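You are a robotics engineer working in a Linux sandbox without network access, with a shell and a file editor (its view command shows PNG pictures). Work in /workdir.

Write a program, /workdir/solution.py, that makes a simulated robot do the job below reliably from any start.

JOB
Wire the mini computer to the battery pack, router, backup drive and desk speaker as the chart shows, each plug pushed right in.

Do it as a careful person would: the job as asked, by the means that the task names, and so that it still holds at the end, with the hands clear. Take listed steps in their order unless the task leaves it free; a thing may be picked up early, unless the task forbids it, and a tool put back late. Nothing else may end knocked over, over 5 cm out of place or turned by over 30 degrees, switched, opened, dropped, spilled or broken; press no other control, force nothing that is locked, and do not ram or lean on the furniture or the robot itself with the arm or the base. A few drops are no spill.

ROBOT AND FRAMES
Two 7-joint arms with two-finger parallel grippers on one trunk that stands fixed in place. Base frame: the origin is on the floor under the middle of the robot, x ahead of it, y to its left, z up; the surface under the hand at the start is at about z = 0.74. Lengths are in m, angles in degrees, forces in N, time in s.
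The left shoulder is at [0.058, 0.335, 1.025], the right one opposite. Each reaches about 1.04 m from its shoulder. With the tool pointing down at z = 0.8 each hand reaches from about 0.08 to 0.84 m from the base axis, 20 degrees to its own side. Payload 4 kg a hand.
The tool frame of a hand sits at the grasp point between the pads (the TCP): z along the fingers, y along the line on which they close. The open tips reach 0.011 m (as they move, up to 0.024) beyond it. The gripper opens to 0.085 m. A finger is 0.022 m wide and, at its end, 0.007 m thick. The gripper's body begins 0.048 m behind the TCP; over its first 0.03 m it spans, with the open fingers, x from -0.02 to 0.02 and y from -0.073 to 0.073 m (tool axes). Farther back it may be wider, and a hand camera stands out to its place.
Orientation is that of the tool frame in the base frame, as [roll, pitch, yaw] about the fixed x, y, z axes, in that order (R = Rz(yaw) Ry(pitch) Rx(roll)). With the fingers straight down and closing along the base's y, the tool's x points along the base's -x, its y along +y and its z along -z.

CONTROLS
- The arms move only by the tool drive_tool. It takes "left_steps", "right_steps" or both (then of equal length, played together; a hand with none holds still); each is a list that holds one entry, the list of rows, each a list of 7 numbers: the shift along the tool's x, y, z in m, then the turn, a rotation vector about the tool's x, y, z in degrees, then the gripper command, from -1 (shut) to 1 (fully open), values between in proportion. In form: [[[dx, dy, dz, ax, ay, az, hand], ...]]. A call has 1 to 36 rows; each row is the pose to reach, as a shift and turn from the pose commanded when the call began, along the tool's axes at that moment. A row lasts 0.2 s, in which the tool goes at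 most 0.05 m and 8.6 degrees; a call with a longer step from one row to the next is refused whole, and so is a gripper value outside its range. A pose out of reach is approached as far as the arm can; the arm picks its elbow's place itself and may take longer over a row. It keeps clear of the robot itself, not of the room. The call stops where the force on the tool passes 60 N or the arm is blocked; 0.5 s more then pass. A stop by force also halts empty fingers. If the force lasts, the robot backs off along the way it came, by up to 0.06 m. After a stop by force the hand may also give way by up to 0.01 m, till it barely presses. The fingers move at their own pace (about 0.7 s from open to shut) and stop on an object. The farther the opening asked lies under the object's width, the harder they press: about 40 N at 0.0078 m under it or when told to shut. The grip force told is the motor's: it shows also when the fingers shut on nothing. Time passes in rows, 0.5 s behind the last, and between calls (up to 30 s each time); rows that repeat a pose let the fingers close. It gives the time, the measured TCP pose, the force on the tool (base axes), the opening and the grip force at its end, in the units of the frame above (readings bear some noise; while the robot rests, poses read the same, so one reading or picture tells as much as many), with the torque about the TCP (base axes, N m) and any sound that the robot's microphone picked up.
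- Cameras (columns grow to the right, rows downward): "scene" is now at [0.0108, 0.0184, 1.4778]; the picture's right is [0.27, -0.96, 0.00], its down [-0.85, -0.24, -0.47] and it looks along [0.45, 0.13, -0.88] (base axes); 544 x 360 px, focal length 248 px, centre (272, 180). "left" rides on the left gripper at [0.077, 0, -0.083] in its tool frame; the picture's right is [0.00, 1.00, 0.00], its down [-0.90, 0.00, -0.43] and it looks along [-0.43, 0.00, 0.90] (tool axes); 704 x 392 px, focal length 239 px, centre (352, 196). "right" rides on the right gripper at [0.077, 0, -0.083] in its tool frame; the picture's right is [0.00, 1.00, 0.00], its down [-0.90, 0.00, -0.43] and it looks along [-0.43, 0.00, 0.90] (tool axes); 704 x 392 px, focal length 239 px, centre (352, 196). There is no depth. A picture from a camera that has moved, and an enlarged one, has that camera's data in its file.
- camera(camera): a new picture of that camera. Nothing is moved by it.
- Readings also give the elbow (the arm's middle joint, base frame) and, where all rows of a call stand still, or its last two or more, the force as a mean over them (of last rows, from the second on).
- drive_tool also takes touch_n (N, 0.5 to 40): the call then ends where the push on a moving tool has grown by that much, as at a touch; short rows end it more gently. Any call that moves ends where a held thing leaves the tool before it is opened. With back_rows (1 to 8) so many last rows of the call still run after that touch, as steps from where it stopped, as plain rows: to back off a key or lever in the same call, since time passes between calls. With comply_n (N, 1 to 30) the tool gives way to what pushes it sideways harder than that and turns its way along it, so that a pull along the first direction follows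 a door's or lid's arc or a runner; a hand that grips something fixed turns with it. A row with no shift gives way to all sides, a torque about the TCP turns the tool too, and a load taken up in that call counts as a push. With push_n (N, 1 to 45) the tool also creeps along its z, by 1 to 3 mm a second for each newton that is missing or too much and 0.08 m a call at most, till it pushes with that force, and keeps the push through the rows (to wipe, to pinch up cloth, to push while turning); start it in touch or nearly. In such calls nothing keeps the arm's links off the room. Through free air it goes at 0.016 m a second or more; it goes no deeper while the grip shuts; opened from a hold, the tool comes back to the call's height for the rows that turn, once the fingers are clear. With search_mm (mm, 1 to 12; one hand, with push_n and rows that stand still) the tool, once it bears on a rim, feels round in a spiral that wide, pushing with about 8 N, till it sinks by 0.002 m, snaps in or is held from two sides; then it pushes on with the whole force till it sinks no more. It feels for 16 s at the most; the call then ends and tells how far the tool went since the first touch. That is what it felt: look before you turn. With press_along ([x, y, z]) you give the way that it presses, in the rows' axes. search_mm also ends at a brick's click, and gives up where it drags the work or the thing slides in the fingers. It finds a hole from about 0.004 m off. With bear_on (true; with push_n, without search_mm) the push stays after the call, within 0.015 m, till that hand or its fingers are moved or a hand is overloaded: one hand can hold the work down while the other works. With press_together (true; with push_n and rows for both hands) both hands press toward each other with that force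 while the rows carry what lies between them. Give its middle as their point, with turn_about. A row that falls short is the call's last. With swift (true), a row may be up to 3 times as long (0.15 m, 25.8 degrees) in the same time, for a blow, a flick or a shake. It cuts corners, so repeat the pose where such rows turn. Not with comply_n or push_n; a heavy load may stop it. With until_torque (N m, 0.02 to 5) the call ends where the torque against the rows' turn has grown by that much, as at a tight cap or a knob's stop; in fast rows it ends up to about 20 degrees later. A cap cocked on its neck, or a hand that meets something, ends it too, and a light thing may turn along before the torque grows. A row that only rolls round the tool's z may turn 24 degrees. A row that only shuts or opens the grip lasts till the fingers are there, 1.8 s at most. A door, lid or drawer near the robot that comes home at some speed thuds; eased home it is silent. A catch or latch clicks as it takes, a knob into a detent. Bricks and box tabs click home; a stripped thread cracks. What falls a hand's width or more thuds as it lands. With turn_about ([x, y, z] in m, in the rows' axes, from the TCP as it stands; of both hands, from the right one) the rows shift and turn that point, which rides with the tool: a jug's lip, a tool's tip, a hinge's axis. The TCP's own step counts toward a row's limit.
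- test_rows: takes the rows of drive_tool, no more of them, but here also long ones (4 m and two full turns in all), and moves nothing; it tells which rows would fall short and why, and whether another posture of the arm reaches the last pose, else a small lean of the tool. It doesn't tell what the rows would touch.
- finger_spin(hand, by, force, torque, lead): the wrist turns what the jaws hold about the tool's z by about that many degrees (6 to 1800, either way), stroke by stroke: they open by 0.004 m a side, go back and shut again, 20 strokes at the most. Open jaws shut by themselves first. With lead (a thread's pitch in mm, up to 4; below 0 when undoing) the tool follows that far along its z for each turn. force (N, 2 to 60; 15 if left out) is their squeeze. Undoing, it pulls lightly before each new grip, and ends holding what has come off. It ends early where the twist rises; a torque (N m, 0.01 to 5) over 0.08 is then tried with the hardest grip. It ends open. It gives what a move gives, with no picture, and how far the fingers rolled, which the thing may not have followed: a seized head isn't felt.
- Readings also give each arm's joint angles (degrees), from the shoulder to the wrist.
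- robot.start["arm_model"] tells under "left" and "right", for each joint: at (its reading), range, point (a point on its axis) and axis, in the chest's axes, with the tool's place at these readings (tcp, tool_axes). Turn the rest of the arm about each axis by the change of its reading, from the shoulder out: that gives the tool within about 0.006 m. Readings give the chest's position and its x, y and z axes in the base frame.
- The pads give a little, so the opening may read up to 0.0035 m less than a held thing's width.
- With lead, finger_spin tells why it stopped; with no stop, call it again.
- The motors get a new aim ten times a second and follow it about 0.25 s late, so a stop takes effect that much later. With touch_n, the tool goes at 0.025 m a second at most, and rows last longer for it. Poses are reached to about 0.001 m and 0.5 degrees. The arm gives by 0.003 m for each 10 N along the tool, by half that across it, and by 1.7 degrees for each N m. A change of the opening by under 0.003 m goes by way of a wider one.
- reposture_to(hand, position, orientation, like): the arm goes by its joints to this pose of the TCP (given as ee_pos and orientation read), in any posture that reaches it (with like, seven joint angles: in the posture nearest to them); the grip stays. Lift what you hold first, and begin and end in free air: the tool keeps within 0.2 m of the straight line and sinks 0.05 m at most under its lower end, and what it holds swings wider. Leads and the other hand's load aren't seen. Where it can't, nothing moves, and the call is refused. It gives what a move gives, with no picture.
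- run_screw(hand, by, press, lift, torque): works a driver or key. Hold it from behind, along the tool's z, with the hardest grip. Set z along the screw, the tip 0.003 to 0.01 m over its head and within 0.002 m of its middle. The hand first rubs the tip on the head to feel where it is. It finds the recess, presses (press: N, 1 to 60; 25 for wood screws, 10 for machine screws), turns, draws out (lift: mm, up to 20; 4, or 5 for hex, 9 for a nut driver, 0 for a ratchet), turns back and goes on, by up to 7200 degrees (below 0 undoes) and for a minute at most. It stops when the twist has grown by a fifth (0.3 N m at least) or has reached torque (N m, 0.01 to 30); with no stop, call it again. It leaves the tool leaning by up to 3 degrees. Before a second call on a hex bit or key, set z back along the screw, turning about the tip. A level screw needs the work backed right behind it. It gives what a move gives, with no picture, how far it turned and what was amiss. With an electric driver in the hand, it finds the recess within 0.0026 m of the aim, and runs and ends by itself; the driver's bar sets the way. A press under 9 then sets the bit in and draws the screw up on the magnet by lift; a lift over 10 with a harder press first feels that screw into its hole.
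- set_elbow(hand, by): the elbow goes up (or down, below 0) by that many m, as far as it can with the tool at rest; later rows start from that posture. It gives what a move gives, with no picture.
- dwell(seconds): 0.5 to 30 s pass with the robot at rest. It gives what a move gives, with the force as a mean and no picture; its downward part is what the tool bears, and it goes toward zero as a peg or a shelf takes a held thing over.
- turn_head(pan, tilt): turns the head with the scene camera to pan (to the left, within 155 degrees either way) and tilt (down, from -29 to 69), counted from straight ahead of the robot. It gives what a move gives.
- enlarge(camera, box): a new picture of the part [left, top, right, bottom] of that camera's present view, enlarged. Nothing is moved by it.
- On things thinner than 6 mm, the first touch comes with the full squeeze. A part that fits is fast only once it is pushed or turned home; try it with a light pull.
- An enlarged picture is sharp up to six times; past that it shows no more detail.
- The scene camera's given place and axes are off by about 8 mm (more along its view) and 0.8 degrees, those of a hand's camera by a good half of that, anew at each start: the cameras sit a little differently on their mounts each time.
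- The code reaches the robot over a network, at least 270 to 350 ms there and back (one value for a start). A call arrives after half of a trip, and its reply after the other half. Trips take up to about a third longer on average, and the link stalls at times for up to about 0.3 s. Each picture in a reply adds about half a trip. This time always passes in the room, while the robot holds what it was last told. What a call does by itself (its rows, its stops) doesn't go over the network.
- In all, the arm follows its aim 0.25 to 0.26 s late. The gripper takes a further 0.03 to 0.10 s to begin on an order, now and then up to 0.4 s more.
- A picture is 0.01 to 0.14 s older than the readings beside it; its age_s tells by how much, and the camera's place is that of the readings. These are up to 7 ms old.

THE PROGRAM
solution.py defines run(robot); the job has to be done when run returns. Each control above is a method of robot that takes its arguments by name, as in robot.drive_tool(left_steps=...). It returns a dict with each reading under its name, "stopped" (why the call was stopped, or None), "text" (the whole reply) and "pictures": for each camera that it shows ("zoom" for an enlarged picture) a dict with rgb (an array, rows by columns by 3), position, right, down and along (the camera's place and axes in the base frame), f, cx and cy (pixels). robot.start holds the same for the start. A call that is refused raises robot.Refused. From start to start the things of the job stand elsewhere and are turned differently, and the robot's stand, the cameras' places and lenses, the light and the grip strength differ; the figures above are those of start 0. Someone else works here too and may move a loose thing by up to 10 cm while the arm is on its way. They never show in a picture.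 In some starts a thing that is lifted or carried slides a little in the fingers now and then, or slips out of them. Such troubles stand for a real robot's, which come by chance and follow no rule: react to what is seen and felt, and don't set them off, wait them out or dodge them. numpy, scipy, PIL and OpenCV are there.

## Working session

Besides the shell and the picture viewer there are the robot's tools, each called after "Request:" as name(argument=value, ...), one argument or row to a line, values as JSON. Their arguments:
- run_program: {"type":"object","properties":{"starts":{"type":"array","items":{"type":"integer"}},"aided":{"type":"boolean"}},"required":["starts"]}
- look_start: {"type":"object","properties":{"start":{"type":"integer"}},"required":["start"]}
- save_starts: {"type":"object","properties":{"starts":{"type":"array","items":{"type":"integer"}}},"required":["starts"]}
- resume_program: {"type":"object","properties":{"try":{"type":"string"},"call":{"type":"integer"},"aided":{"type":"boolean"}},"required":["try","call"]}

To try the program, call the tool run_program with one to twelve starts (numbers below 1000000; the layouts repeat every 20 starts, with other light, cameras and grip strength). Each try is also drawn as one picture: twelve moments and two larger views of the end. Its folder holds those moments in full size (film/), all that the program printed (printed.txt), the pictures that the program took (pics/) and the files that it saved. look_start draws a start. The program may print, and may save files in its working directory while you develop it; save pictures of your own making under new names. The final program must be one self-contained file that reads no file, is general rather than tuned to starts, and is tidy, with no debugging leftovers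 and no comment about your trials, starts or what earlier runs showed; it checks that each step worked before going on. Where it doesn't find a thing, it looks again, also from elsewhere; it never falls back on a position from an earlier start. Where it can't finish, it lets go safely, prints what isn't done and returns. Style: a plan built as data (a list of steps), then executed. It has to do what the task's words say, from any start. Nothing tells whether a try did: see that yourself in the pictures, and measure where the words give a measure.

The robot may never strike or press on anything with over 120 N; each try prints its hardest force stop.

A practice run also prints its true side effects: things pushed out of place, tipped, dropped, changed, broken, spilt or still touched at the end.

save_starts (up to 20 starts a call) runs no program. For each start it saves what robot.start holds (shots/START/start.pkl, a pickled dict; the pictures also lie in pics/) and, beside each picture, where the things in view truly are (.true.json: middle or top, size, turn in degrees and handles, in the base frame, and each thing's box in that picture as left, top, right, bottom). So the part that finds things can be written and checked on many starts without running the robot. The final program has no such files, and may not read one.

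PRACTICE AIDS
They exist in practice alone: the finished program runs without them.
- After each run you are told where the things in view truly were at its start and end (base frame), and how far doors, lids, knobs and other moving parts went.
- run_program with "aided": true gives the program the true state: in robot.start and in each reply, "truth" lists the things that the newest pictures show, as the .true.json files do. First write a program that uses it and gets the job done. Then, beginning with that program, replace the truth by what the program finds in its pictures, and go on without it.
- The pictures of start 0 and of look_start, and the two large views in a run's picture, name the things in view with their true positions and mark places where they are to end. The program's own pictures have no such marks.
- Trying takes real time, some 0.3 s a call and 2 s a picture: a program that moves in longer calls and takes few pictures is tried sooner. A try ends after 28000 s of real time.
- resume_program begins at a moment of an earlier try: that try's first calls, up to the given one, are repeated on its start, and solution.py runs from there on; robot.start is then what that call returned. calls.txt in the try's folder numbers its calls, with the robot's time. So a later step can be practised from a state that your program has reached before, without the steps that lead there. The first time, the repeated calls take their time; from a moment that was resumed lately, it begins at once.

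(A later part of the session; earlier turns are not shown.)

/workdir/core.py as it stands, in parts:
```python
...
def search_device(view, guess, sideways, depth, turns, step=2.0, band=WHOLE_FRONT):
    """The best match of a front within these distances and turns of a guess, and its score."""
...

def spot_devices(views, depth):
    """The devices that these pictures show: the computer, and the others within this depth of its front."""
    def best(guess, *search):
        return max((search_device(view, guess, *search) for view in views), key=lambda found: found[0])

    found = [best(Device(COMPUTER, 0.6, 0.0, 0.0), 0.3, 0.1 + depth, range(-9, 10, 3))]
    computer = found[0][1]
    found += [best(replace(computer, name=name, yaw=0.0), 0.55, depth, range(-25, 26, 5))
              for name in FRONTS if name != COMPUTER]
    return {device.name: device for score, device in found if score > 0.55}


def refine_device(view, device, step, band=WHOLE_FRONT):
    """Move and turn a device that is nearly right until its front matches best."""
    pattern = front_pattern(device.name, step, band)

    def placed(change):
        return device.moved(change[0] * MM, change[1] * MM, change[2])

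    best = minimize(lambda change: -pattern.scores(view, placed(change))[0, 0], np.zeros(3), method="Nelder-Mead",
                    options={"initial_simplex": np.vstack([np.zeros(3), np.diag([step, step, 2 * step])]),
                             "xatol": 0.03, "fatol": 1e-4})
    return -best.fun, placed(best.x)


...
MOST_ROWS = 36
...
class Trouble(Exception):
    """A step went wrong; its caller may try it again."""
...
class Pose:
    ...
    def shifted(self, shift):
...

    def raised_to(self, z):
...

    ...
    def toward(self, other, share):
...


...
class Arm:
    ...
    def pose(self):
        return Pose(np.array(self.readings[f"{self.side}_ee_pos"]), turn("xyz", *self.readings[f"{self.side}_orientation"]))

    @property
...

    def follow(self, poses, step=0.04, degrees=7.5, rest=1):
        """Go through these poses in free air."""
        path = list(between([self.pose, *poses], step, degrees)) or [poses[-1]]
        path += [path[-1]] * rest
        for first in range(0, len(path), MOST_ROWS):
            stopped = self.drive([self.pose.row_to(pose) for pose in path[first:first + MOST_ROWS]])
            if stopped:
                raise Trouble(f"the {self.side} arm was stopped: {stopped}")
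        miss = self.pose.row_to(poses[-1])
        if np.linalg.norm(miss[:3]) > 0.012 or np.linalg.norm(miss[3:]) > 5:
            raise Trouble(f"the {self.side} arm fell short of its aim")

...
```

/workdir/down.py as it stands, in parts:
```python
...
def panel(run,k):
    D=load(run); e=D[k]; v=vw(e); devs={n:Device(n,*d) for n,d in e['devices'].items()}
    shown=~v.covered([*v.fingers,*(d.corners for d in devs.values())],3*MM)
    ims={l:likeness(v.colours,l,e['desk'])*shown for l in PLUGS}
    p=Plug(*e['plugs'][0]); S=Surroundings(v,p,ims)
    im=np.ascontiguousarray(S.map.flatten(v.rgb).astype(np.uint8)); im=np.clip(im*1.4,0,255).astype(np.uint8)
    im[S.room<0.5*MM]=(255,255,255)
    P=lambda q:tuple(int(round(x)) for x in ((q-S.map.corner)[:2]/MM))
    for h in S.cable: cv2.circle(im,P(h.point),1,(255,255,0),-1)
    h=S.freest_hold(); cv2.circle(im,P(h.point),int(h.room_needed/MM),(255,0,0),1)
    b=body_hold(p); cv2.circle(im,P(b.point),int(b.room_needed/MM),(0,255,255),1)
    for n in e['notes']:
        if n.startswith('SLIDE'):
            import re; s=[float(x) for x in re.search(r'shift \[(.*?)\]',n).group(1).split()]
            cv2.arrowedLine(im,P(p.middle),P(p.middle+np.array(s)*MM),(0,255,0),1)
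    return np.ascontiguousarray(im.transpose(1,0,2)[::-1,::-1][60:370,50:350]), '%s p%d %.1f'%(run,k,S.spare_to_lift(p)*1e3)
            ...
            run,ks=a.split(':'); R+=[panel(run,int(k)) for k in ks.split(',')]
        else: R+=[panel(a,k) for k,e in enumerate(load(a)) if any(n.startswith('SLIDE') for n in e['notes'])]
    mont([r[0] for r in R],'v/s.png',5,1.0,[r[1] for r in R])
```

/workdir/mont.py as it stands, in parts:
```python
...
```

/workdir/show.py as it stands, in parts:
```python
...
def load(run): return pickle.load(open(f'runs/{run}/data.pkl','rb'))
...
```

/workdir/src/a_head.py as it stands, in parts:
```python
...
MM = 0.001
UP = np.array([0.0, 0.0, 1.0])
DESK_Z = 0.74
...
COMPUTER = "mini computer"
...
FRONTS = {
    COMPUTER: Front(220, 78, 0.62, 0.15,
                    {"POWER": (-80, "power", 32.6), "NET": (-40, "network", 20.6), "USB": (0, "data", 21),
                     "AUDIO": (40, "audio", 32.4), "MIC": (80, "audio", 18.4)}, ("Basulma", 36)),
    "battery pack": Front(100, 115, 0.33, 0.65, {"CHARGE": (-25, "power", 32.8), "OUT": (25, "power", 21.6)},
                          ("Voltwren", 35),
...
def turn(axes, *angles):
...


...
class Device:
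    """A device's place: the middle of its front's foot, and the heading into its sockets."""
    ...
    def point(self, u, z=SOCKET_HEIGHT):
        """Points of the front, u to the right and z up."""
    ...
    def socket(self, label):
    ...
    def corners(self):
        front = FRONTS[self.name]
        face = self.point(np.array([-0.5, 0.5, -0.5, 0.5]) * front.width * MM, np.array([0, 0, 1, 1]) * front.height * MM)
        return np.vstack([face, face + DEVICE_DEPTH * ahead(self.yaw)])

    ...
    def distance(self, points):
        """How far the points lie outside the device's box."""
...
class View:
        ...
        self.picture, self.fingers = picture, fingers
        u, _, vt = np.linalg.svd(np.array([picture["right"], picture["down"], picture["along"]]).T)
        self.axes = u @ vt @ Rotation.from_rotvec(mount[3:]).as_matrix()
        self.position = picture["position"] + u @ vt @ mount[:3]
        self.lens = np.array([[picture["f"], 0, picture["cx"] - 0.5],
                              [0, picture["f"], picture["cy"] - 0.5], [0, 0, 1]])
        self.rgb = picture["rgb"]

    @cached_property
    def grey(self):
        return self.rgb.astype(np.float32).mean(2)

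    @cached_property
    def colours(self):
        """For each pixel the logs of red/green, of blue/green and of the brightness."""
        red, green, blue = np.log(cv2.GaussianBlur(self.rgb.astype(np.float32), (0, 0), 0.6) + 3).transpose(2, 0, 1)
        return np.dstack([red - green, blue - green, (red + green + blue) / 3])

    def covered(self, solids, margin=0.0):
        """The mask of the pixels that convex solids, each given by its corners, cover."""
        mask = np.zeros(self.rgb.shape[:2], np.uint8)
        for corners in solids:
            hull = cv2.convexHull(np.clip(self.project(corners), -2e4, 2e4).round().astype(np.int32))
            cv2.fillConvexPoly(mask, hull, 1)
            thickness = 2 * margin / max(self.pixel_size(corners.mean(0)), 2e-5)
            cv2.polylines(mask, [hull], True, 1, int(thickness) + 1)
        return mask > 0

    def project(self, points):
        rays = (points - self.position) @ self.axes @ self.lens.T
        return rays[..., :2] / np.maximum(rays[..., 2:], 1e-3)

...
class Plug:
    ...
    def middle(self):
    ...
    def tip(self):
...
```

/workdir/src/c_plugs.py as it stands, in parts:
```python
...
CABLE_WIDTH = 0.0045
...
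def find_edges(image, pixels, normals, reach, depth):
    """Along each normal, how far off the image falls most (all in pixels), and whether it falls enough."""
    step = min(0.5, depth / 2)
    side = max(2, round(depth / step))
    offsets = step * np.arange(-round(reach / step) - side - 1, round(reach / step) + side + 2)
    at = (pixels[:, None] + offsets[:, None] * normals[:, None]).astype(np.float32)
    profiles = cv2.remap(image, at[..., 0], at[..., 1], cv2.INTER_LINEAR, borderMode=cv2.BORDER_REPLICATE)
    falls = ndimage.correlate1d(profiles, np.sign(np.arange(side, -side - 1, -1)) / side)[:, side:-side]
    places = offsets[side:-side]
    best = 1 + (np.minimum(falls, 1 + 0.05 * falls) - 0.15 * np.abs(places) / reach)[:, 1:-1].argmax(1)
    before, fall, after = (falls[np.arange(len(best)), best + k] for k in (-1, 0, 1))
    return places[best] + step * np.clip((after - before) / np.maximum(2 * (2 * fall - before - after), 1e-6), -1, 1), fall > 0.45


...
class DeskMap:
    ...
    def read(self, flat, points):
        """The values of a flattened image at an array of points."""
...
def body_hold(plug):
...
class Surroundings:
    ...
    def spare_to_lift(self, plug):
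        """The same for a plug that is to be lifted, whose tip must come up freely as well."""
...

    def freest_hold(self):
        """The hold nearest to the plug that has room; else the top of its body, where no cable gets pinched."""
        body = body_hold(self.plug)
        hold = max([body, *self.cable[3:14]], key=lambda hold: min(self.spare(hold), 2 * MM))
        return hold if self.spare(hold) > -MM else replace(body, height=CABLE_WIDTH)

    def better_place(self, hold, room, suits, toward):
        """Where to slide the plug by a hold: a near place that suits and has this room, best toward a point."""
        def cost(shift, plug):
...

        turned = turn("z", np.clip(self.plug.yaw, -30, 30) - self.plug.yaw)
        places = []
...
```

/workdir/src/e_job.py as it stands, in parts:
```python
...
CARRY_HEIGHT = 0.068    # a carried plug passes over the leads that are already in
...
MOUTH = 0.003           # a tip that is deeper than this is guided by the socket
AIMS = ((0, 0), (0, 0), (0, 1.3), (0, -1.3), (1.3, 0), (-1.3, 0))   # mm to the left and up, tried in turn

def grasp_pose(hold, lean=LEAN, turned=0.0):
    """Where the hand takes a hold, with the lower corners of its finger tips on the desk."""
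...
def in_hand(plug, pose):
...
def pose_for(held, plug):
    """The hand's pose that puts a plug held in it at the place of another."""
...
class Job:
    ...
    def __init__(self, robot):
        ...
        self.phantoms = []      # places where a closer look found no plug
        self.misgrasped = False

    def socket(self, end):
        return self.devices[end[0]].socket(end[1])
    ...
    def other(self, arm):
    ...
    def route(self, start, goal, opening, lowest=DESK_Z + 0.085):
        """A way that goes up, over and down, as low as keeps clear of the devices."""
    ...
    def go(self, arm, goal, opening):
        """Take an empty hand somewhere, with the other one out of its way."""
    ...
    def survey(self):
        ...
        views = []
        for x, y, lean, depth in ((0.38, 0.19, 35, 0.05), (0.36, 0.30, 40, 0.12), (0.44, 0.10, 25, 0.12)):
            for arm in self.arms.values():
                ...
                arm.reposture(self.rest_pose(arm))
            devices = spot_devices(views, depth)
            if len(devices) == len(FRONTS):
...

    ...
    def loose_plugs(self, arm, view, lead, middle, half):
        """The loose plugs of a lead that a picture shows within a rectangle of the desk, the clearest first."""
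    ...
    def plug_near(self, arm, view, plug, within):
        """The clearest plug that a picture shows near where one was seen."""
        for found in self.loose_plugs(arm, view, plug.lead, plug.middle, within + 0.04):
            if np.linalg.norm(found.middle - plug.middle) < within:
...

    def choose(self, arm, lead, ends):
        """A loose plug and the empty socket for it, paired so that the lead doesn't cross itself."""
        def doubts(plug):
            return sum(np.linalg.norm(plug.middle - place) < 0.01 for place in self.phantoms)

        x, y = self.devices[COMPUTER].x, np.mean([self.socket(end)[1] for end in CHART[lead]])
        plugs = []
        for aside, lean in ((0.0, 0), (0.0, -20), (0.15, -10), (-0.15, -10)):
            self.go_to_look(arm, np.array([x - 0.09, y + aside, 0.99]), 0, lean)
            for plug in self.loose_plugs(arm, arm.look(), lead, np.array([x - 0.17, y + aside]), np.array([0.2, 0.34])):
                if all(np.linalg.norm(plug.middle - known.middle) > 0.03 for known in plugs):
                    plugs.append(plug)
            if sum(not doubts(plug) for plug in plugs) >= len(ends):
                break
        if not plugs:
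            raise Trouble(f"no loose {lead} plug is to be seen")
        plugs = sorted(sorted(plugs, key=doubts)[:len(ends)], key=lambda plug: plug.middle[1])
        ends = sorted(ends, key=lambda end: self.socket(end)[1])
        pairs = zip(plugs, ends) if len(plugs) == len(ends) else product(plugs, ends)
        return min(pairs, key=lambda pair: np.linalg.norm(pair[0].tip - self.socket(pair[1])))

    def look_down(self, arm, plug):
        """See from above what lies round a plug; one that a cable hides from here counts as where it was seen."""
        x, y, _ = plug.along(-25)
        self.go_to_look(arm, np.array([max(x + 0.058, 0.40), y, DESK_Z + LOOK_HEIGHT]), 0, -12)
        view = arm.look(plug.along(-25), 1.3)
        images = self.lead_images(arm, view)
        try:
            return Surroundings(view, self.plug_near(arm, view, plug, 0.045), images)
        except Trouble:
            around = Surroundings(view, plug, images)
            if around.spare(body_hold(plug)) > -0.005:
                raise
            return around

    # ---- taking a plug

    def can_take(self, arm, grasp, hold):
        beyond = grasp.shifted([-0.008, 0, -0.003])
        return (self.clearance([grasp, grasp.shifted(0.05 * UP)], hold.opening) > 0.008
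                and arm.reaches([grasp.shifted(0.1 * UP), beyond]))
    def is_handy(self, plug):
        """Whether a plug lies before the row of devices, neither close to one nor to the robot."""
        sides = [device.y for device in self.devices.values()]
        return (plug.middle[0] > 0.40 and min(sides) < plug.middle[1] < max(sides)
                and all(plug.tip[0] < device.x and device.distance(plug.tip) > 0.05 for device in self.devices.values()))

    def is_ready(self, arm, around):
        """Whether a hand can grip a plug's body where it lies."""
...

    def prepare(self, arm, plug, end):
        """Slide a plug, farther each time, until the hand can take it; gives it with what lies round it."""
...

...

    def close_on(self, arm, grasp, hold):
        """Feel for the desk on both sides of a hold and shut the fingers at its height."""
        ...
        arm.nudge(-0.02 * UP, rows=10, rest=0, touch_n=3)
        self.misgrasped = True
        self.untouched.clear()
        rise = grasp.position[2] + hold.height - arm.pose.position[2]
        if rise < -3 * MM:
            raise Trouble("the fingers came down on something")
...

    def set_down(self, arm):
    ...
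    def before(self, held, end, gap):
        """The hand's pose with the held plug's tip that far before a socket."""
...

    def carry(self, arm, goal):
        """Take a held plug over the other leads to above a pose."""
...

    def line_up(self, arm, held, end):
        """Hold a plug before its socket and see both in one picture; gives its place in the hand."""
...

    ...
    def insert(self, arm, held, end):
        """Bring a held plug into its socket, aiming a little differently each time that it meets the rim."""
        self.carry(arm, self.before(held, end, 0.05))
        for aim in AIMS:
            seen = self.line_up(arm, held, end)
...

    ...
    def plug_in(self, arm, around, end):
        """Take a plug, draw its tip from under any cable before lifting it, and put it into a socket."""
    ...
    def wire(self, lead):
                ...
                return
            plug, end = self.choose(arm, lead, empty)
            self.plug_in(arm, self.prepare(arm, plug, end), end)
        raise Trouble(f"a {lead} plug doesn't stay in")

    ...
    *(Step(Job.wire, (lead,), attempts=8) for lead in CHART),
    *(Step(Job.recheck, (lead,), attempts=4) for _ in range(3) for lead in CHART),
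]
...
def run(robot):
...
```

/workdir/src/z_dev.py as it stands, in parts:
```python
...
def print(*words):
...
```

View /workdir/v/s1.png

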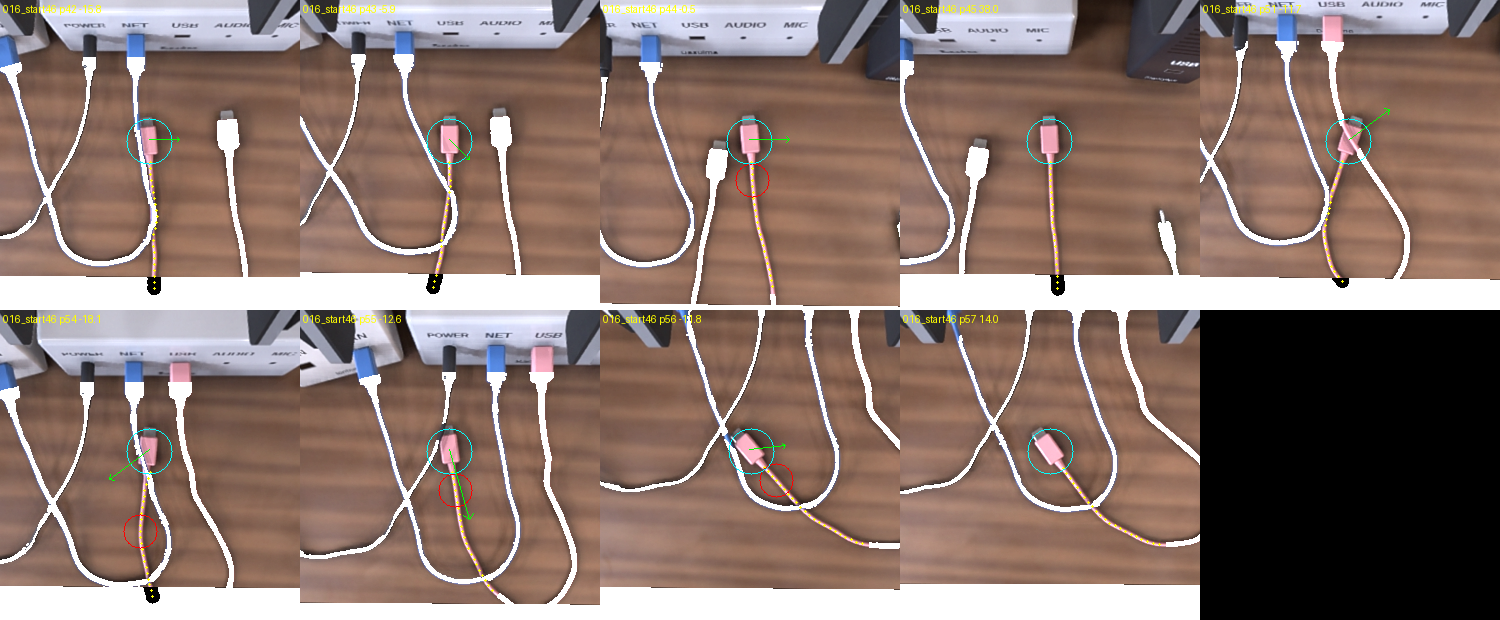

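View /workdir/v/s.png

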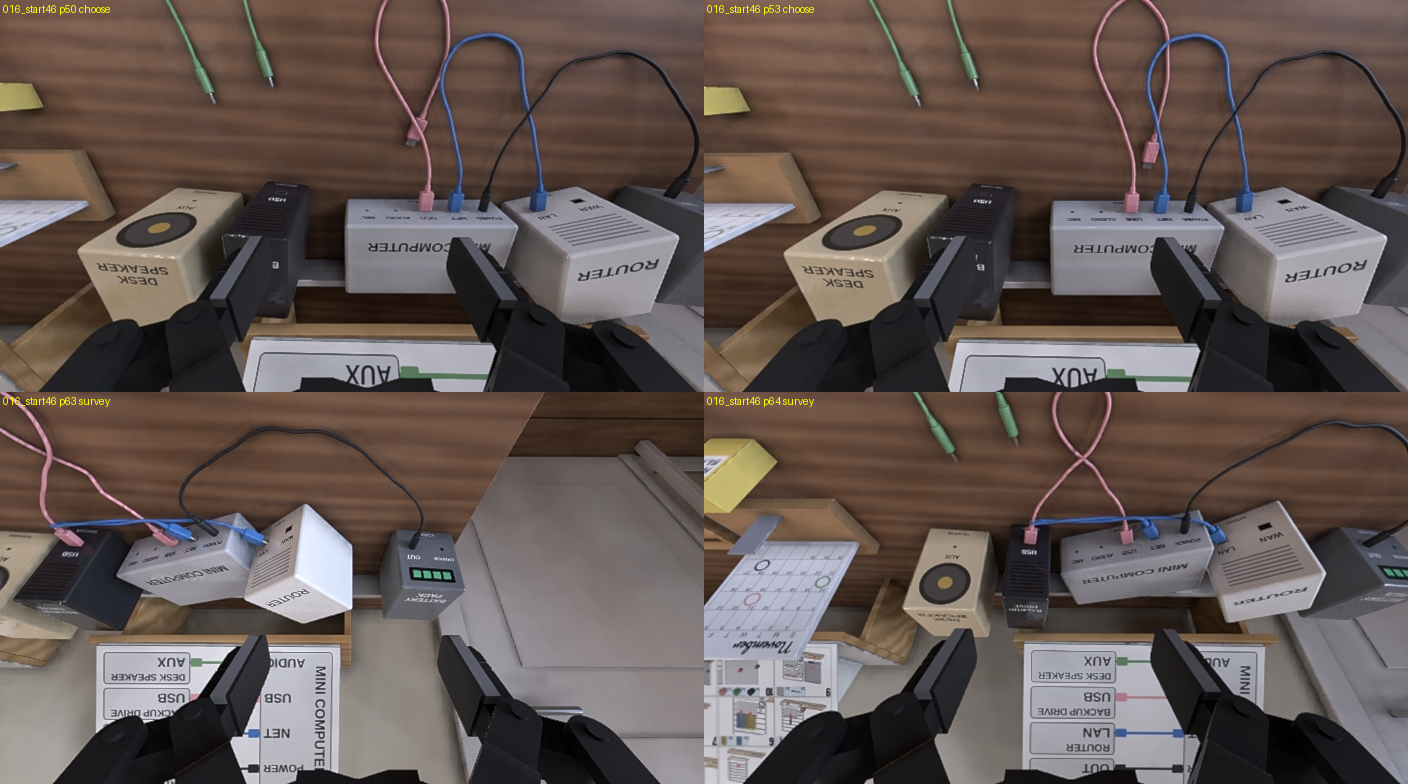

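```bash
cd /workdir
python3 down.py 016_start26:42,43,44,51,52,55 016_start86:42,43,44,45 016_start66:42,43,44; grep "p5[2-5]\]" runs/016_start26/log.txt | grep "SLIDE\|down\|can't" | cut -c1-150 | uniq -c -f3;  python3 - <<'EOF'
import pickle,glob,numpy as np
F=[]
for f in sorted(glob.glob('runs/01[3456]*/calls.pkl')):
    for c in pickle.load(open(f,'rb')):
        if c['name']=='drive_tool' and len(c['by'])>2 and c['by'][-3] in('carry','line_up','drag'):
            s='left' if 'left_steps' in c['kw'] else 'right'
            F.append((np.linalg.norm(c['reply'][s+'_force']),f[5:-10],c['n'],c['by'][-3]))
F.sort(reverse=True); print(len(F)); print([(round(a,1),*b) for a,*b in F[:14]])
EOF
```

```text
      1 [276 541s p52] down spare -11.9 at [ 511.3 -128.8  745. ] yaw -15.7 pitch 0.0 TRUE-est [46.8 24.4  0. ] yaw -5.3 tilt 90
      1 [276 541s p52] SLIDE by 4.5  back 67 spare 1.8 shift [-20. -80.   0.] to spare 29.6
      1 [296 580s p55] down spare 12.1 at [ 564.2 -117.5  745. ] yaw -20.6 pitch 0.0 TRUE-est [-0.9 -0.9  0. ] yaw -0.4 tilt 90
      1 [296 580s p55] SLIDE by 17  back 17 spare 12.1 shift [-50. -60.   0.] to spare 16.6
     12 [296 580s p55] can't take
563
[(np.float64(16.3), '016_start46', 317, 'line_up'), (np.float64(15.0), '016_start46', 316, 'carry'), (np.float64(5.3), '015_start46', 229, 'drag'), (np.float64(3.3), '016_start66', 210, 'drag'), (np.float64(2.3), '016_start86', 220, 'drag'), (np.float64(2.2), '015_start48', 220, 'carry'), (np.float64(2.1), '015_start39', 238, 'drag'), (np.float64(2.0), '013_start19', 41, 'carry'), (np.float64(1.9), '013_start13', 138, 'carry'), (np.float64(1.9), '015_start46', 392, 'drag'), (np.float64(1.9), '015_start33', 70, 'carry'), (np.float64(1.9), '013_start10', 41, 'carry'), (np.float64(1.9), '016_start26', 270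, 'drag'), (np.float64(1.8), '015_start39', 140, 'line_up')]
```

View /workdir/v/s.png

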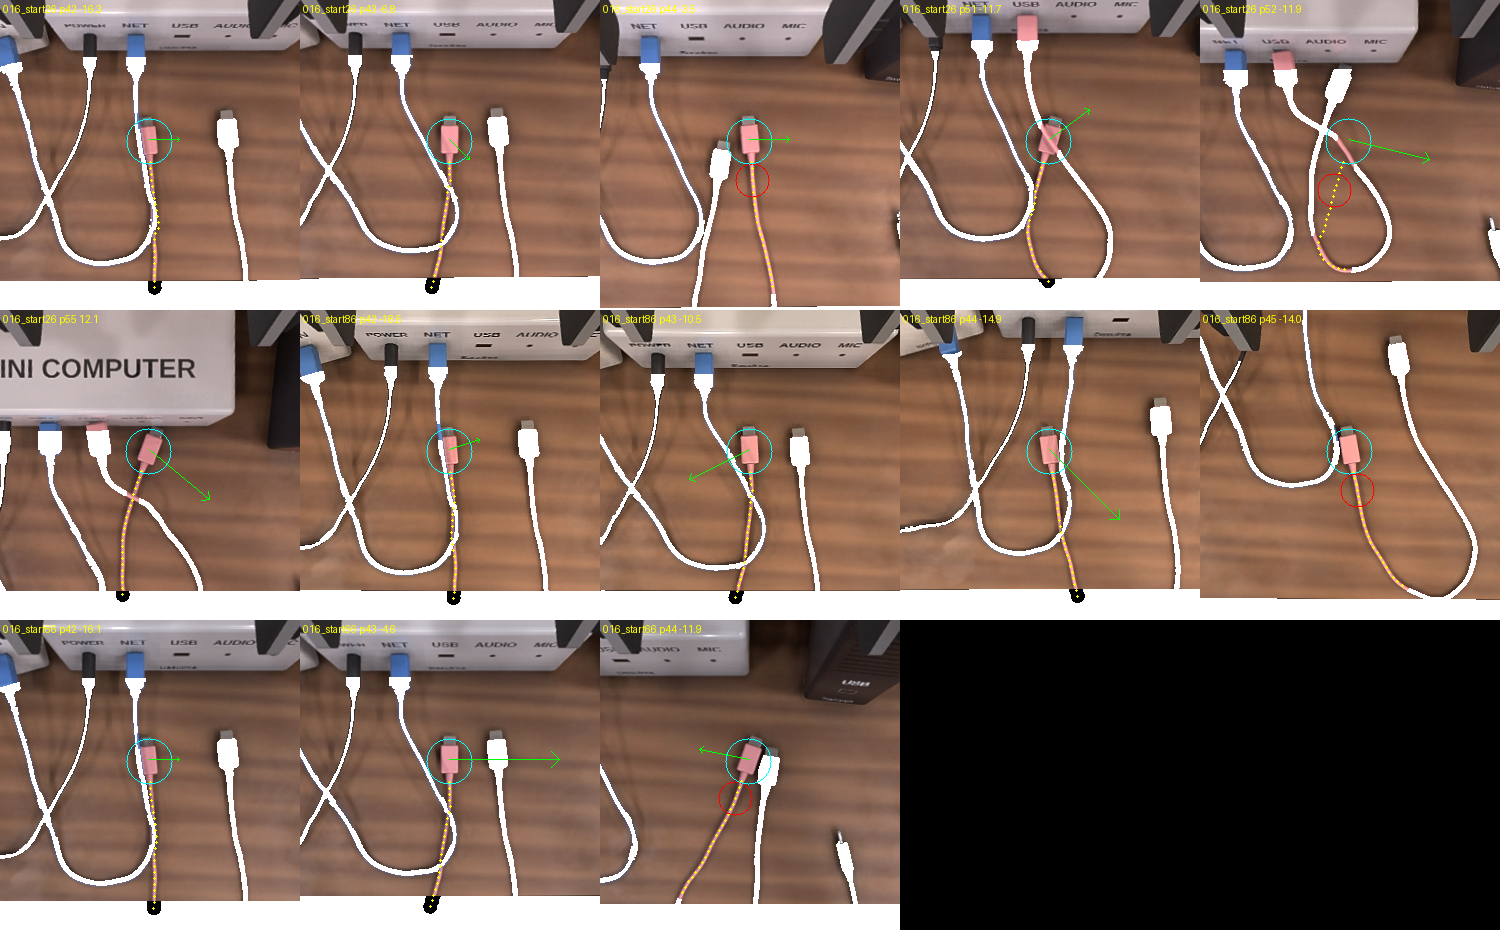

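```bash
cd /workdir && python3 - <<'EOF'
import glob,pickle,collections
n=collections.Counter()
for f in sorted(glob.glob('runs/01[345]*/calls.pkl')):
    C=pickle.load(open(f,'rb')); k=0
    for c in C:
        if c['name']=='camera' and 'choose' in c['by']: k+=1
        elif 'choose' not in c['by'] and k: n[k]+=1; (k>1 and print(f,c['n'],k)); k=0
print(n)
EOF
python3 - <<'EOF'
def sub(p, pairs):
    s=open(p).read()
    for a,b in pairs:
        if isinstance(a,tuple):
            i=s.index(a[0]); j=s.index(a[1],i); s=s[:i]+b+s[j:]
        else:
            assert s.count(a)==1,(p,a,s.count(a))
            s=s.replace(a,b)
    open(p,'w').write(s)
sub('/workdir/src/a_head.py',[('''        face = self.point(np.array([-0.5, 0.5, -0.5, 0.5]) * front.width * MM, np.array([0, 0, 1, 1]) * front.height * MM)
''','''        us, zs = np.array([-0.5, 0.5, -0.5, 0.5]) * front.width, np.array([0, 0, 1, 1]) * front.height
        face = self.point(us * MM, zs * MM)
''')])
sub('/workdir/src/b_devices.py',[(('def spot_devices(','def refine_device('),'''def spot_devices(views, depth, turned):
    """The devices that these pictures show: the computer, and the others within this depth of its front."""
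    def best(guess, *search):
        return max((search_device(view, guess, *search) for view in views), key=lambda found: found[0])

    found = [best(Device(COMPUTER, 0.6, 0.0, 0.0), 0.3, 0.1 + depth, range(-turned, turned + 1, 3))]
    computer = found[0][1]
    found += [best(replace(computer, name=name, yaw=0.0), 0.55, depth, range(-turned - 16, turned + 17, 5))
              for name in FRONTS if name != COMPUTER]
    return {device.name: device for score, device in found if score > 0.55}


''')])
sub('/workdir/src/c_plugs.py',[('''    return places[best] + step * np.clip((after - before) / np.maximum(2 * (2 * fall - before - after), 1e-6), -1, 1), fall > 0.45
''','''    peak = np.clip((after - before) / np.maximum(2 * (2 * fall - before - after), 1e-6), -1, 1)
    return places[best] + step * peak, fall > 0.45
'''),
(('    def freest_hold(','        turned = turn("z", np.clip(self.plug.yaw'),'''    @cached_property
    def free_holds(self):
        """The holds on the plug and its cable that have room, the roomy ones near the plug first."""
        holds = [hold for hold in (body_hold(self.plug), *self.cable[3:14]) if self.spare(hold) > -MM]
        return sorted(holds, key=lambda hold: -min(self.spare(hold), 2 * MM))

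    def better_place(self, hold, room, suits, toward):
        """Where to slide the plug by a hold: a near place that suits and has this room, best toward a point."""
        def cost(shift, plug):
            way = self.map.read(self.room, hold.point + np.outer(np.linspace(0, 1, 32), shift))
            crossing = (np.maximum.accumulate(np.minimum(way, hold.room_needed)) - way).max()
            spare = self.spare_to_lift(plug)
            return (np.linalg.norm(shift) + 0.4 * abs(plug.middle[1] - toward[1])
                    + 8 * max(0.010 - spare, 0) + 2 * max(room - spare, 0) + 15 * max(crossing, 0))

''')])
sub('/workdir/src/d_arm.py',[('''        return Pose(np.array(self.readings[f"{self.side}_ee_pos"]), turn("xyz", *self.readings[f"{self.side}_orientation"]))
''','''        position, angles = (self.readings[f"{self.side}_{name}"] for name in ("ee_pos", "orientation"))
        return Pose(np.array(position), turn("xyz", *angles))
'''),
('''    def follow(self, poses, step=0.04, degrees=7.5, rest=1):''','''    def follow(self, poses, step=0.04, degrees=7.5, rest=1, **options):'''),
('''for pose in path[first:first + MOST_ROWS]])''','''for pose in path[first:first + MOST_ROWS]], **options)''')])
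sub('/workdir/src/e_job.py',[
('''AIMS = (''','''SNAG = 4.5              # a lead that is moved pulls less than this, unless it has caught on something
AIMS = ('''),
('''        for x, y, lean, depth in ((0.38, 0.19, 35, 0.05), (0.36, 0.30, 40, 0.12), (0.44, 0.10, 25, 0.12)):''',
'''        for x, y, lean, *search in ((0.38, 0.19, 35, 0.05, 9), (0.36, 0.30, 40, 0.12, 9), (0.44, 0.10, 25, 0.12, 24)):'''),
('''spot_devices(views, depth)''','''spot_devices(views[-4:], *search)'''),
('''        """The clearest plug that a picture shows near where one was seen."""
        for found in self.loose_plugs(arm, view, plug.lead, plug.middle, within + 0.04):''','''        """The plug that a picture shows near where one was seen."""
        for found in self.loose_plugs(arm, view, plug.lead, plug.middle, within + 0.04):'''),
('''    def choose(self, arm, lead, ends):
        """A loose plug and the empty socket for it, paired so that the lead doesn't cross itself."""''','''    def pair_up(self, arm, lead, ends):
        """The loose plugs with an empty socket each, so that the lead doesn't cross itself; the nearest first."""'''),
('''        return min(pairs, key=lambda pair: np.linalg.norm(pair[0].tip - self.socket(pair[1])))
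''','''        return sorted(pairs, key=lambda pair: np.linalg.norm(pair[0].tip - self.socket(pair[1])))[:len(plugs)]
'''),
('''self.plug_near(arm, view, plug, 0.045)''','''self.plug_near(arm, view, plug, 0.02)'''),
('''        sides = [device.y for device in self.devices.values()]
        return (plug.middle[0] > 0.40 and min(sides) < plug.middle[1] < max(sides)
                and all(plug.tip[0] < device.x and device.distance(plug.tip) > 0.05 for device in self.devices.values()))
''','''        devices = self.devices.values()
        sides = [device.y for device in devices]
        return (plug.middle[0] > 0.40 and min(sides) < plug.middle[1] < max(sides)
                and all(plug.tip[0] < device.x and device.distance(plug.tip) > 0.05 for device in devices))
'''),
(('    def prepare(','    def close_on('),'''    def choose(self, arm, lead, ends):
        """The plug to go on with, with what lies round it, and its socket; one that is buried comes last."""
        for plug, end in self.pair_up(arm, lead, ends):
            around = self.look_down(arm, plug)
            if around.free_holds:
                break
        return around, end

    def prepare(self, arm, lead, ends):
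        """Choose a plug and slide it, farther each time, until the hand can take it."""
        around, end = self.choose(arm, lead, ends)
        for room in (0.012, 0.024, 0.036):
            if not self.misgrasped and self.is_ready(arm, around):
                break
            self.misgrasped = False
            self.slide(arm, around, end, room)
            around, end = self.choose(arm, lead, ends)
        return around, end

    def slide(self, arm, around, end, room):
        """Move a plug over the desk by any hold, hand and slant that will do.

        With no room anywhere it is taken by the top of its body, where no other cable gets pinched.
        """
        for hold in (*around.free_holds, replace(body_hold(around.plug), height=CABLE_WIDTH)):
            place = around.better_place(hold, room, self.is_handy, self.socket(end))
            for hand, turned, lean in product((arm, self.other(arm)), (0, 180), (0, -15, 15)):
                grasp = grasp_pose(hold, lean, turned)
                release = pose_for(in_hand(around.plug, grasp), place)
                if self.can_take(hand, grasp, hold) and self.can_take(hand, release, hold):
                    self.go(hand, grasp.shifted(0.05 * UP), hold.opening)
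                    self.close_on(hand, grasp, hold)
                    self.drag(hand, release)
                    self.set_down(hand)
                    return
        raise Trouble(f"no hand can get at the {around.plug.lead} plug")

    def drag(self, arm, goal):
        arm.follow([pose.shifted(0.008 * UP) for pose in (arm.pose, goal)], step=0.008, degrees=4, touch_n=SNAG)

'''),
(('    def carry(','    def line_up('),'''    def carry(self, arm, goal, **options):
        """Take a held plug over the other leads to above a pose."""
        start, goal = (pose.raised_to(DESK_Z + CARRY_HEIGHT + 0.02) for pose in (arm.pose, goal))
        way = [start, *self.route(start, goal, 0.02, start.position[2])]
        arm.follow(way, step=0.02, degrees=6, rest=0, **options)

'''),
('''        self.carry(arm, self.before(held, end, 0.05))
''','''        self.misgrasped = True
        self.carry(arm, self.before(held, end, 0.05), touch_n=SNAG)
        self.misgrasped = False
'''),
('''            plug, end = self.choose(arm, lead, empty)
            self.plug_in(arm, self.prepare(arm, plug, end), end)
''','''            self.plug_in(arm, *self.prepare(arm, lead, empty))
'''),
('''attempts=4) for _ in range(3)''','''attempts=4) for _ in range(2)''')])
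s=open('/workdir/src/e_job.py').read().replace('self.misgrasped = False\n\n    def socket','self.awkward = False    # the last plug could not be taken or carried from where it lay\n\n    def socket').replace('misgrasped','awkward')
open('/workdir/src/e_job.py','w').write(s)
s=open('/workdir/down.py').read().replace("h=S.freest_hold();","h=(S.free_holds+[body_hold(p)])[0];").replace("if any(n.startswith('SLIDE') for n in e['notes'])","if e['caller']=='look_down' and any(n.startswith('SLIDE') for n in e['notes'])")
open('/workdir/down.py','w').write(s)
EOF
./build.sh; awk 'length>120' core.py | cut -c1-140
```

```text
runs/014_start20/calls.pkl 271 3
runs/015_start46/calls.pkl 38 4
runs/015_start46/calls.pkl 59 3
Counter({1: 249, 3: 2, 4: 1})
```

Request:
run_program(
  starts=[46,26,86,52],
  aided=true,
)

```text
start 46: the program ran to its end; ended at 679 s after 336 calls; force stops 0; side effects: none; picture: runs/017_start46/film.png
truly, at the start (base frame, m): power lead middle [0.285, 0.135, 0.742]; power plug middle [0.402, 0.191, 0.746], turned -82.0 degrees; power plug middle [0.412, 0.113, 0.746], turned -82.0 degrees; network lead middle [0.37, 0.051, 0.743]; network plug middle [0.504, 0.08, 0.746], turned -103.0 degrees; network plug middle [0.486, 0.002, 0.746], turned -103.0 degrees; data lead middle [0.377, -0.091, 0.742]; data plug middle [0.497, -0.04, 0.745], turned -85.0 degrees; data plug middle [0.504, -0.12, 0.745], turned -85.0 degrees; audio lead middle [0.295, -0.343, 0.742]; audio plug middle [0.408, -0.275, 0.745], turned -77.0 degrees; audio plug middle [0.427, -0.353, 0.745], turned -77.0 degrees; router middle [0.625, 0.123, 0.805], turned -79.0 degrees; backup drive middle [0.62, -0.272, 0.81], turned -96.0 degrees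; battery pack middle [0.627, 0.274, 0.797], turned -96.0 degrees; desk speaker middle [0.633, -0.392, 0.815], turned -95.0 degrees
truly, at the end (base frame, m): power lead middle [0.453, 0.132, 0.76]; power plug middle [0.55, 0.257, 0.78], turned -96.0 degrees; power plug middle [0.573, 0.011, 0.78], turned -91.0 degrees; network lead middle [0.451, 0.011, 0.758]; network plug middle [0.571, 0.084, 0.78], turned -78.0 degrees; network plug middle [0.574, -0.03, 0.78], turned -90.0 degrees; data lead middle [0.443, -0.157, 0.759]; data plug middle [0.572, -0.07, 0.78], turned -89.0 degrees; data plug middle [0.544, -0.264, 0.78], turned -97.0 degrees; audio lead middle [0.461, -0.244, 0.764]; audio plug middle [0.575, -0.11, 0.78], turned -90.0 degrees; audio plug middle [0.561, -0.386, 0.78], turned -95.0 degrees; desk calendar middle [0.587, -0.645, 0.85], turned -90.0 degrees; note pack middle [0.442, -0.6, 0.785], turned -90.0 degrees; basket divider middle [0.527, -0.645, 0.788], turned 0.0 degrees; tab pack middle [0.442, -0.7, 0.785], turned -90.0 degrees
Done: all four leads are plugged in at both ends.

start 26: the program ran to its end; ended at 690 s after 346 calls; force stops 0; side effects: none; picture: runs/017_start26/film.png
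truly, at the start (base frame, m): power lead middle [0.285, 0.135, 0.742]; power plug middle [0.402, 0.191, 0.746], turned -82.0 degrees; power plug middle [0.413, 0.112, 0.746], turned -82.0 degrees; network lead middle [0.37, 0.051, 0.743]; network plug middle [0.504, 0.08, 0.746], turned -103.0 degrees; network plug middle [0.486, 0.002, 0.746], turned -103.0 degrees; data lead middle [0.377, -0.091, 0.742]; data plug middle [0.497, -0.04, 0.745], turned -85.0 degrees; data plug middle [0.504, -0.12, 0.745], turned -85.0 degrees; audio lead middle [0.295, -0.343, 0.742]; audio plug middle [0.408, -0.275, 0.745], turned -77.0 degrees; audio plug middle [0.427, -0.353, 0.745], turned -77.0 degrees; router middle [0.625, 0.122, 0.805], turned -79.0 degrees; backup drive middle [0.62, -0.273, 0.81], turned -96.0 degrees; battery pack middle [0.627, 0.274, 0.797], turned -96.0 degrees; wiring chart middle [0.78, -0.072, 1.033], turned -91.0 degrees
truly, at the end (base frame, m): power lead middle [0.453, 0.132, 0.76]; power plug middle [0.55, 0.257, 0.78], turned -96.0 degrees; power plug middle [0.572, 0.01, 0.78], turned -91.0 degrees; network lead middle [0.451, 0.01, 0.758]; network plug middle [0.571, 0.082, 0.78], turned -78.0 degrees; network plug middle [0.574, -0.03, 0.78], turned -90.0 degrees; data lead middle [0.443, -0.159, 0.759]; data plug middle [0.571, -0.07, 0.78], turned -88.0 degrees; data plug middle [0.546, -0.265, 0.78], turned -96.0 degrees; audio lead middle [0.461, -0.243, 0.763]; audio plug middle [0.575, -0.11, 0.78], turned -90.0 degrees; audio plug middle [0.561, -0.386, 0.78], turned -95.0 degrees; desk calendar middle [0.587, -0.645, 0.85], turned -90.0 degrees; note pack middle [0.442, -0.6, 0.785], turned -90.0 degrees; basket divider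 middle [0.527, -0.645, 0.788], turned 0.0 degrees; tab pack middle [0.442, -0.7, 0.785], turned -90.0 degrees
Done: all four leads are plugged in at both ends.

start 86: the program ran to its end; ended at 663 s after 339 calls; force stops 0; side effects: none; picture: runs/017_start86/film.png
truly, at the start (base frame, m): power lead middle [0.285, 0.135, 0.742]; power plug middle [0.402, 0.191, 0.746], turned -82.0 degrees; power plug middle [0.412, 0.113, 0.746], turned -82.0 degrees; network lead middle [0.37, 0.051, 0.743]; network plug middle [0.504, 0.08, 0.746], turned -103.0 degrees; network plug middle [0.486, 0.002, 0.746], turned -103.0 degrees; data lead middle [0.377, -0.091, 0.742]; data plug middle [0.497, -0.04, 0.745], turned -85.0 degrees; data plug middle [0.504, -0.12, 0.745], turned -85.0 degrees; audio lead middle [0.295, -0.343, 0.742]; audio plug middle [0.408, -0.275, 0.745], turned -77.0 degrees; audio plug middle [0.427, -0.353, 0.745], turned -77.0 degrees; backup drive middle [0.62, -0.272, 0.81], turned -96.0 degrees; router middle [0.625, 0.123, 0.805], turned -79.0 degrees; desk speaker middle [0.633, -0.392, 0.815], turned -95.0 degrees; battery pack middle [0.627, 0.274, 0.797], turned -96.0 degrees
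truly, at the end (base frame, m): power lead middle [0.452, 0.132, 0.76]; power plug middle [0.549, 0.257, 0.78], turned -96.0 degrees; power plug middle [0.572, 0.011, 0.78], turned -91.0 degrees; network lead middle [0.451, 0.01, 0.758]; network plug middle [0.571, 0.082, 0.78], turned -78.0 degrees; network plug middle [0.574, -0.03, 0.78], turned -90.0 degrees; data lead middle [0.444, -0.158, 0.758]; data plug middle [0.573, -0.069, 0.78], turned -90.0 degrees; data plug middle [0.546, -0.265, 0.779], turned -97.0 degrees; audio lead middle [0.46, -0.243, 0.763]; audio plug middle [0.574, -0.11, 0.78], turned -90.0 degrees; audio plug middle [0.56, -0.386, 0.78], turned -95.0 degrees; desk calendar middle [0.587, -0.645, 0.85], turned -90.0 degrees; note pack middle [0.442, -0.6, 0.785], turned -90.0 degrees; basket divider middle [0.527, -0.645, 0.788], turned 0.0 degrees; tab pack middle [0.442, -0.7, 0.785], turned -90.0 degrees
Done: all four leads are plugged in at both ends.

start 52: the program ran to its end; ended at 682 s after 353 calls; force stops 0; side effects: none; picture: runs/017_start52/film.png
truly, at the start (base frame, m): power lead middle [0.381, 0.209, 0.742]; power plug middle [0.503, 0.251, 0.746], turned -89.0 degrees; power plug middle [0.505, 0.171, 0.746], turned -89.0 degrees; network lead middle [0.373, -0.022, 0.743]; network plug middle [0.501, 0.009, 0.746], turned -94.0 degrees; network plug middle [0.495, -0.071, 0.746], turned -94.0 degrees; data lead middle [0.358, -0.128, 0.742]; data plug middle [0.488, -0.123, 0.745], turned -106.0 degrees; data plug middle [0.466, -0.2, 0.745], turned -106.0 degrees; audio lead middle [0.261, -0.299, 0.74]; audio plug middle [0.376, -0.233, 0.745], turned -78.0 degrees; audio plug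 middle [0.393, -0.311, 0.745], turned -78.0 degrees; router middle [0.625, 0.117, 0.805], turned -95.0 degrees; backup drive middle [0.633, -0.272, 0.81], turned -99.0 degrees; battery pack middle [0.647, 0.265, 0.797], turned -89.0 degrees; desk speaker middle [0.634, -0.386, 0.815], turned -89.0 degrees
truly, at the end (base frame, m): power lead middle [0.46, 0.125, 0.759]; power plug middle [0.573, 0.239, 0.779], turned -89.0 degrees; power plug middle [0.573, 0.01, 0.78], turned -91.0 degrees; network lead middle [0.451, 0.031, 0.758]; network plug middle [0.574, 0.093, 0.78], turned -93.0 degrees; network plug middle [0.574, -0.03, 0.78], turned -90.0 degrees; data lead middle [0.45, -0.155, 0.759]; data plug middle [0.573, -0.07, 0.78], turned -90.0 degrees; data plug middle [0.56, -0.26, 0.78], turned -100.0 degrees; audio lead middle [0.462, -0.248, 0.763]; audio plug middle [0.574, -0.11, 0.78], turned -90.0 degrees; audio plug middle [0.562, -0.387, 0.78], turned -89.0 degrees; desk calendar middle [0.587, -0.645, 0.85], turned -90.0 degrees; note pack middle [0.442, -0.6, 0.785], turned -90.0 degrees; basket divider middle [0.527, -0.645, 0.788], turned 0.0 degrees; tab pack middle [0.442, -0.7, 0.785], turned -90.0 degrees
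Done: all four leads are plugged in at both ends.
```

```bash
cd /workdir; python3 brief.py 017 | cut -c1-200; grep "SLIDE" runs/017*/log.txt | cut -c6-150; python3 - <<'EOF'
from show import *
import subprocess
a=[]
for r in ('017_start46','017_start26'):
    D=load(r); ks=[k for k,e in enumerate(D) if e['caller']=='look_down' and e['plugs'] and e['plugs'][0][0] in('data',)]
    a.append(r+':'+','.join(map(str,ks)))
subprocess.run(['python3','down.py',*a])
EOF
sed -n '/p1[67]\]/p' runs/015_start46/log.txt | grep spotted | cut -c1-200; cp v/s.png v/s1.png; python3 show.py 2 1 015_start46:14,17
```

```text
== 017_start26 690s 346 calls cal ['20 0.0864', '17 0.0575'] loc>=0.72 inhand sh>=0.73 dx<=1.5 dp<=1.2 seat sh>=0.99 dx -1.5..1.5 ey -0.1 slides 3
   true last8: along -2.7..1.0 side<=0.3 yaw<=3 tilt<=1 Done: 
== 017_start46 679s 336 calls cal ['20 0.0745', '20 0.053'] loc>=0.73 inhand sh>=0.79 dx<=1.6 dp<=1.9 seat sh>=0.95 dx -1.9..1.3 ey -2.2 slides 3
   true last8: along -2.9..1.0 side<=1.3 yaw<=3 tilt<=1 Done: 
== 017_start52 682s 353 calls cal ['19 0.0509', '15 0.0464'] loc>=0.77 inhand sh>=0.68 dx<=1.6 dp<=3.2 seat sh>=0.93 dx -0.6..1.2 ey -0.9 slides 4
   true last8: along -1.5..1.0 side<=1.0 yaw<=4 tilt<=3 Done: 
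== 017_start86 663s 339 calls cal ['20 0.0551', '20 0.073'] loc>=0.77 inhand sh>=0.60 dx<=0.9 dp<=5.0 seat sh>=1.00 dx -2.4..0.6 ey -1.2 slides 3
   true last8: along -2.9..0.0 side<=1.3 yaw<=4 tilt<=3 Done: 
017_start26/log.txt:[63 158s p21] SLIDE by 4.5  back 56 spare 17.1 shift [ 4.4 26.   0. ] to spare 14.7
017_start26/log.txt:[220 440s p50] SLIDE by 4.5  back 61 spare 3.4 shift [  0. -30.   0.] to spare 13.2
017_start26/log.txt:[306 599s p66] SLIDE by 11  back 17 spare 9.9 shift [  0.1 -20.2   0. ] to spare 20.3
017_start46/log.txt:[66 156s p21] SLIDE by 4.5  back 56 spare 17.8 shift [ 5.1 26.9  0. ] to spare 15.5
017_start46/log.txt:[215 430s p50] SLIDE by 4.5  back 55 spare 2.7 shift [  0. -30.   0.] to spare 13.9
017_start46/log.txt:[296 583s p66] SLIDE by 11  back 17 spare 10.8 shift [  0.1 -20.2   0. ] to spare 21.2
017_start52/log.txt:[125 258s p34] SLIDE by 4.5  back 61 spare 4.6 shift [-40. -10.   0.] to spare 11.1
017_start52/log.txt:[140 284s p36] SLIDE by 4.5  back 55 spare 9.7 shift [-40. -20.   0.] to spare 22.2
017_start52/log.txt:[156 310s p38] SLIDE by 4.5  back 85 spare 5.2 shift [-40.  50.   0.] to spare 14.4
017_start52/log.txt:[313 592s p67] SLIDE by 11  back 17 spare 8.6 shift [ 20.5 -30.5   0. ] to spare 14.3
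017_start86/log.txt:[65 152s p21] SLIDE by 4.5  back 56 spare 16.9 shift [ 5.3 27.2  0. ] to spare 16.1
017_start86/log.txt:[212 417s p50] SLIDE by 4.5  back 61 spare 2.9 shift [  0. -30.   0.] to spare 12.8
017_start86/log.txt:[299 572s p66] SLIDE by 11  back 17 spare 10.8 shift [  0.1 -20.2   0. ] to spare 20.4
[35 108s p16] spotted power [(0.64, ([411., 108.]), -8), (0.5, ([349., 101.]), -161), (0.49, ([402., 188.]), -5), (0.43, ([297.,  90.]), -164), (0.41, ([290., 185.]), 178)]
[37 113s p17] spotted power [(0.56, ([403., 191.]), 6), (0.55, ([380., 183.]), -161), (0.53, ([413., 112.]), 8), (0.52, ([351.,  98.]), -160)]
```

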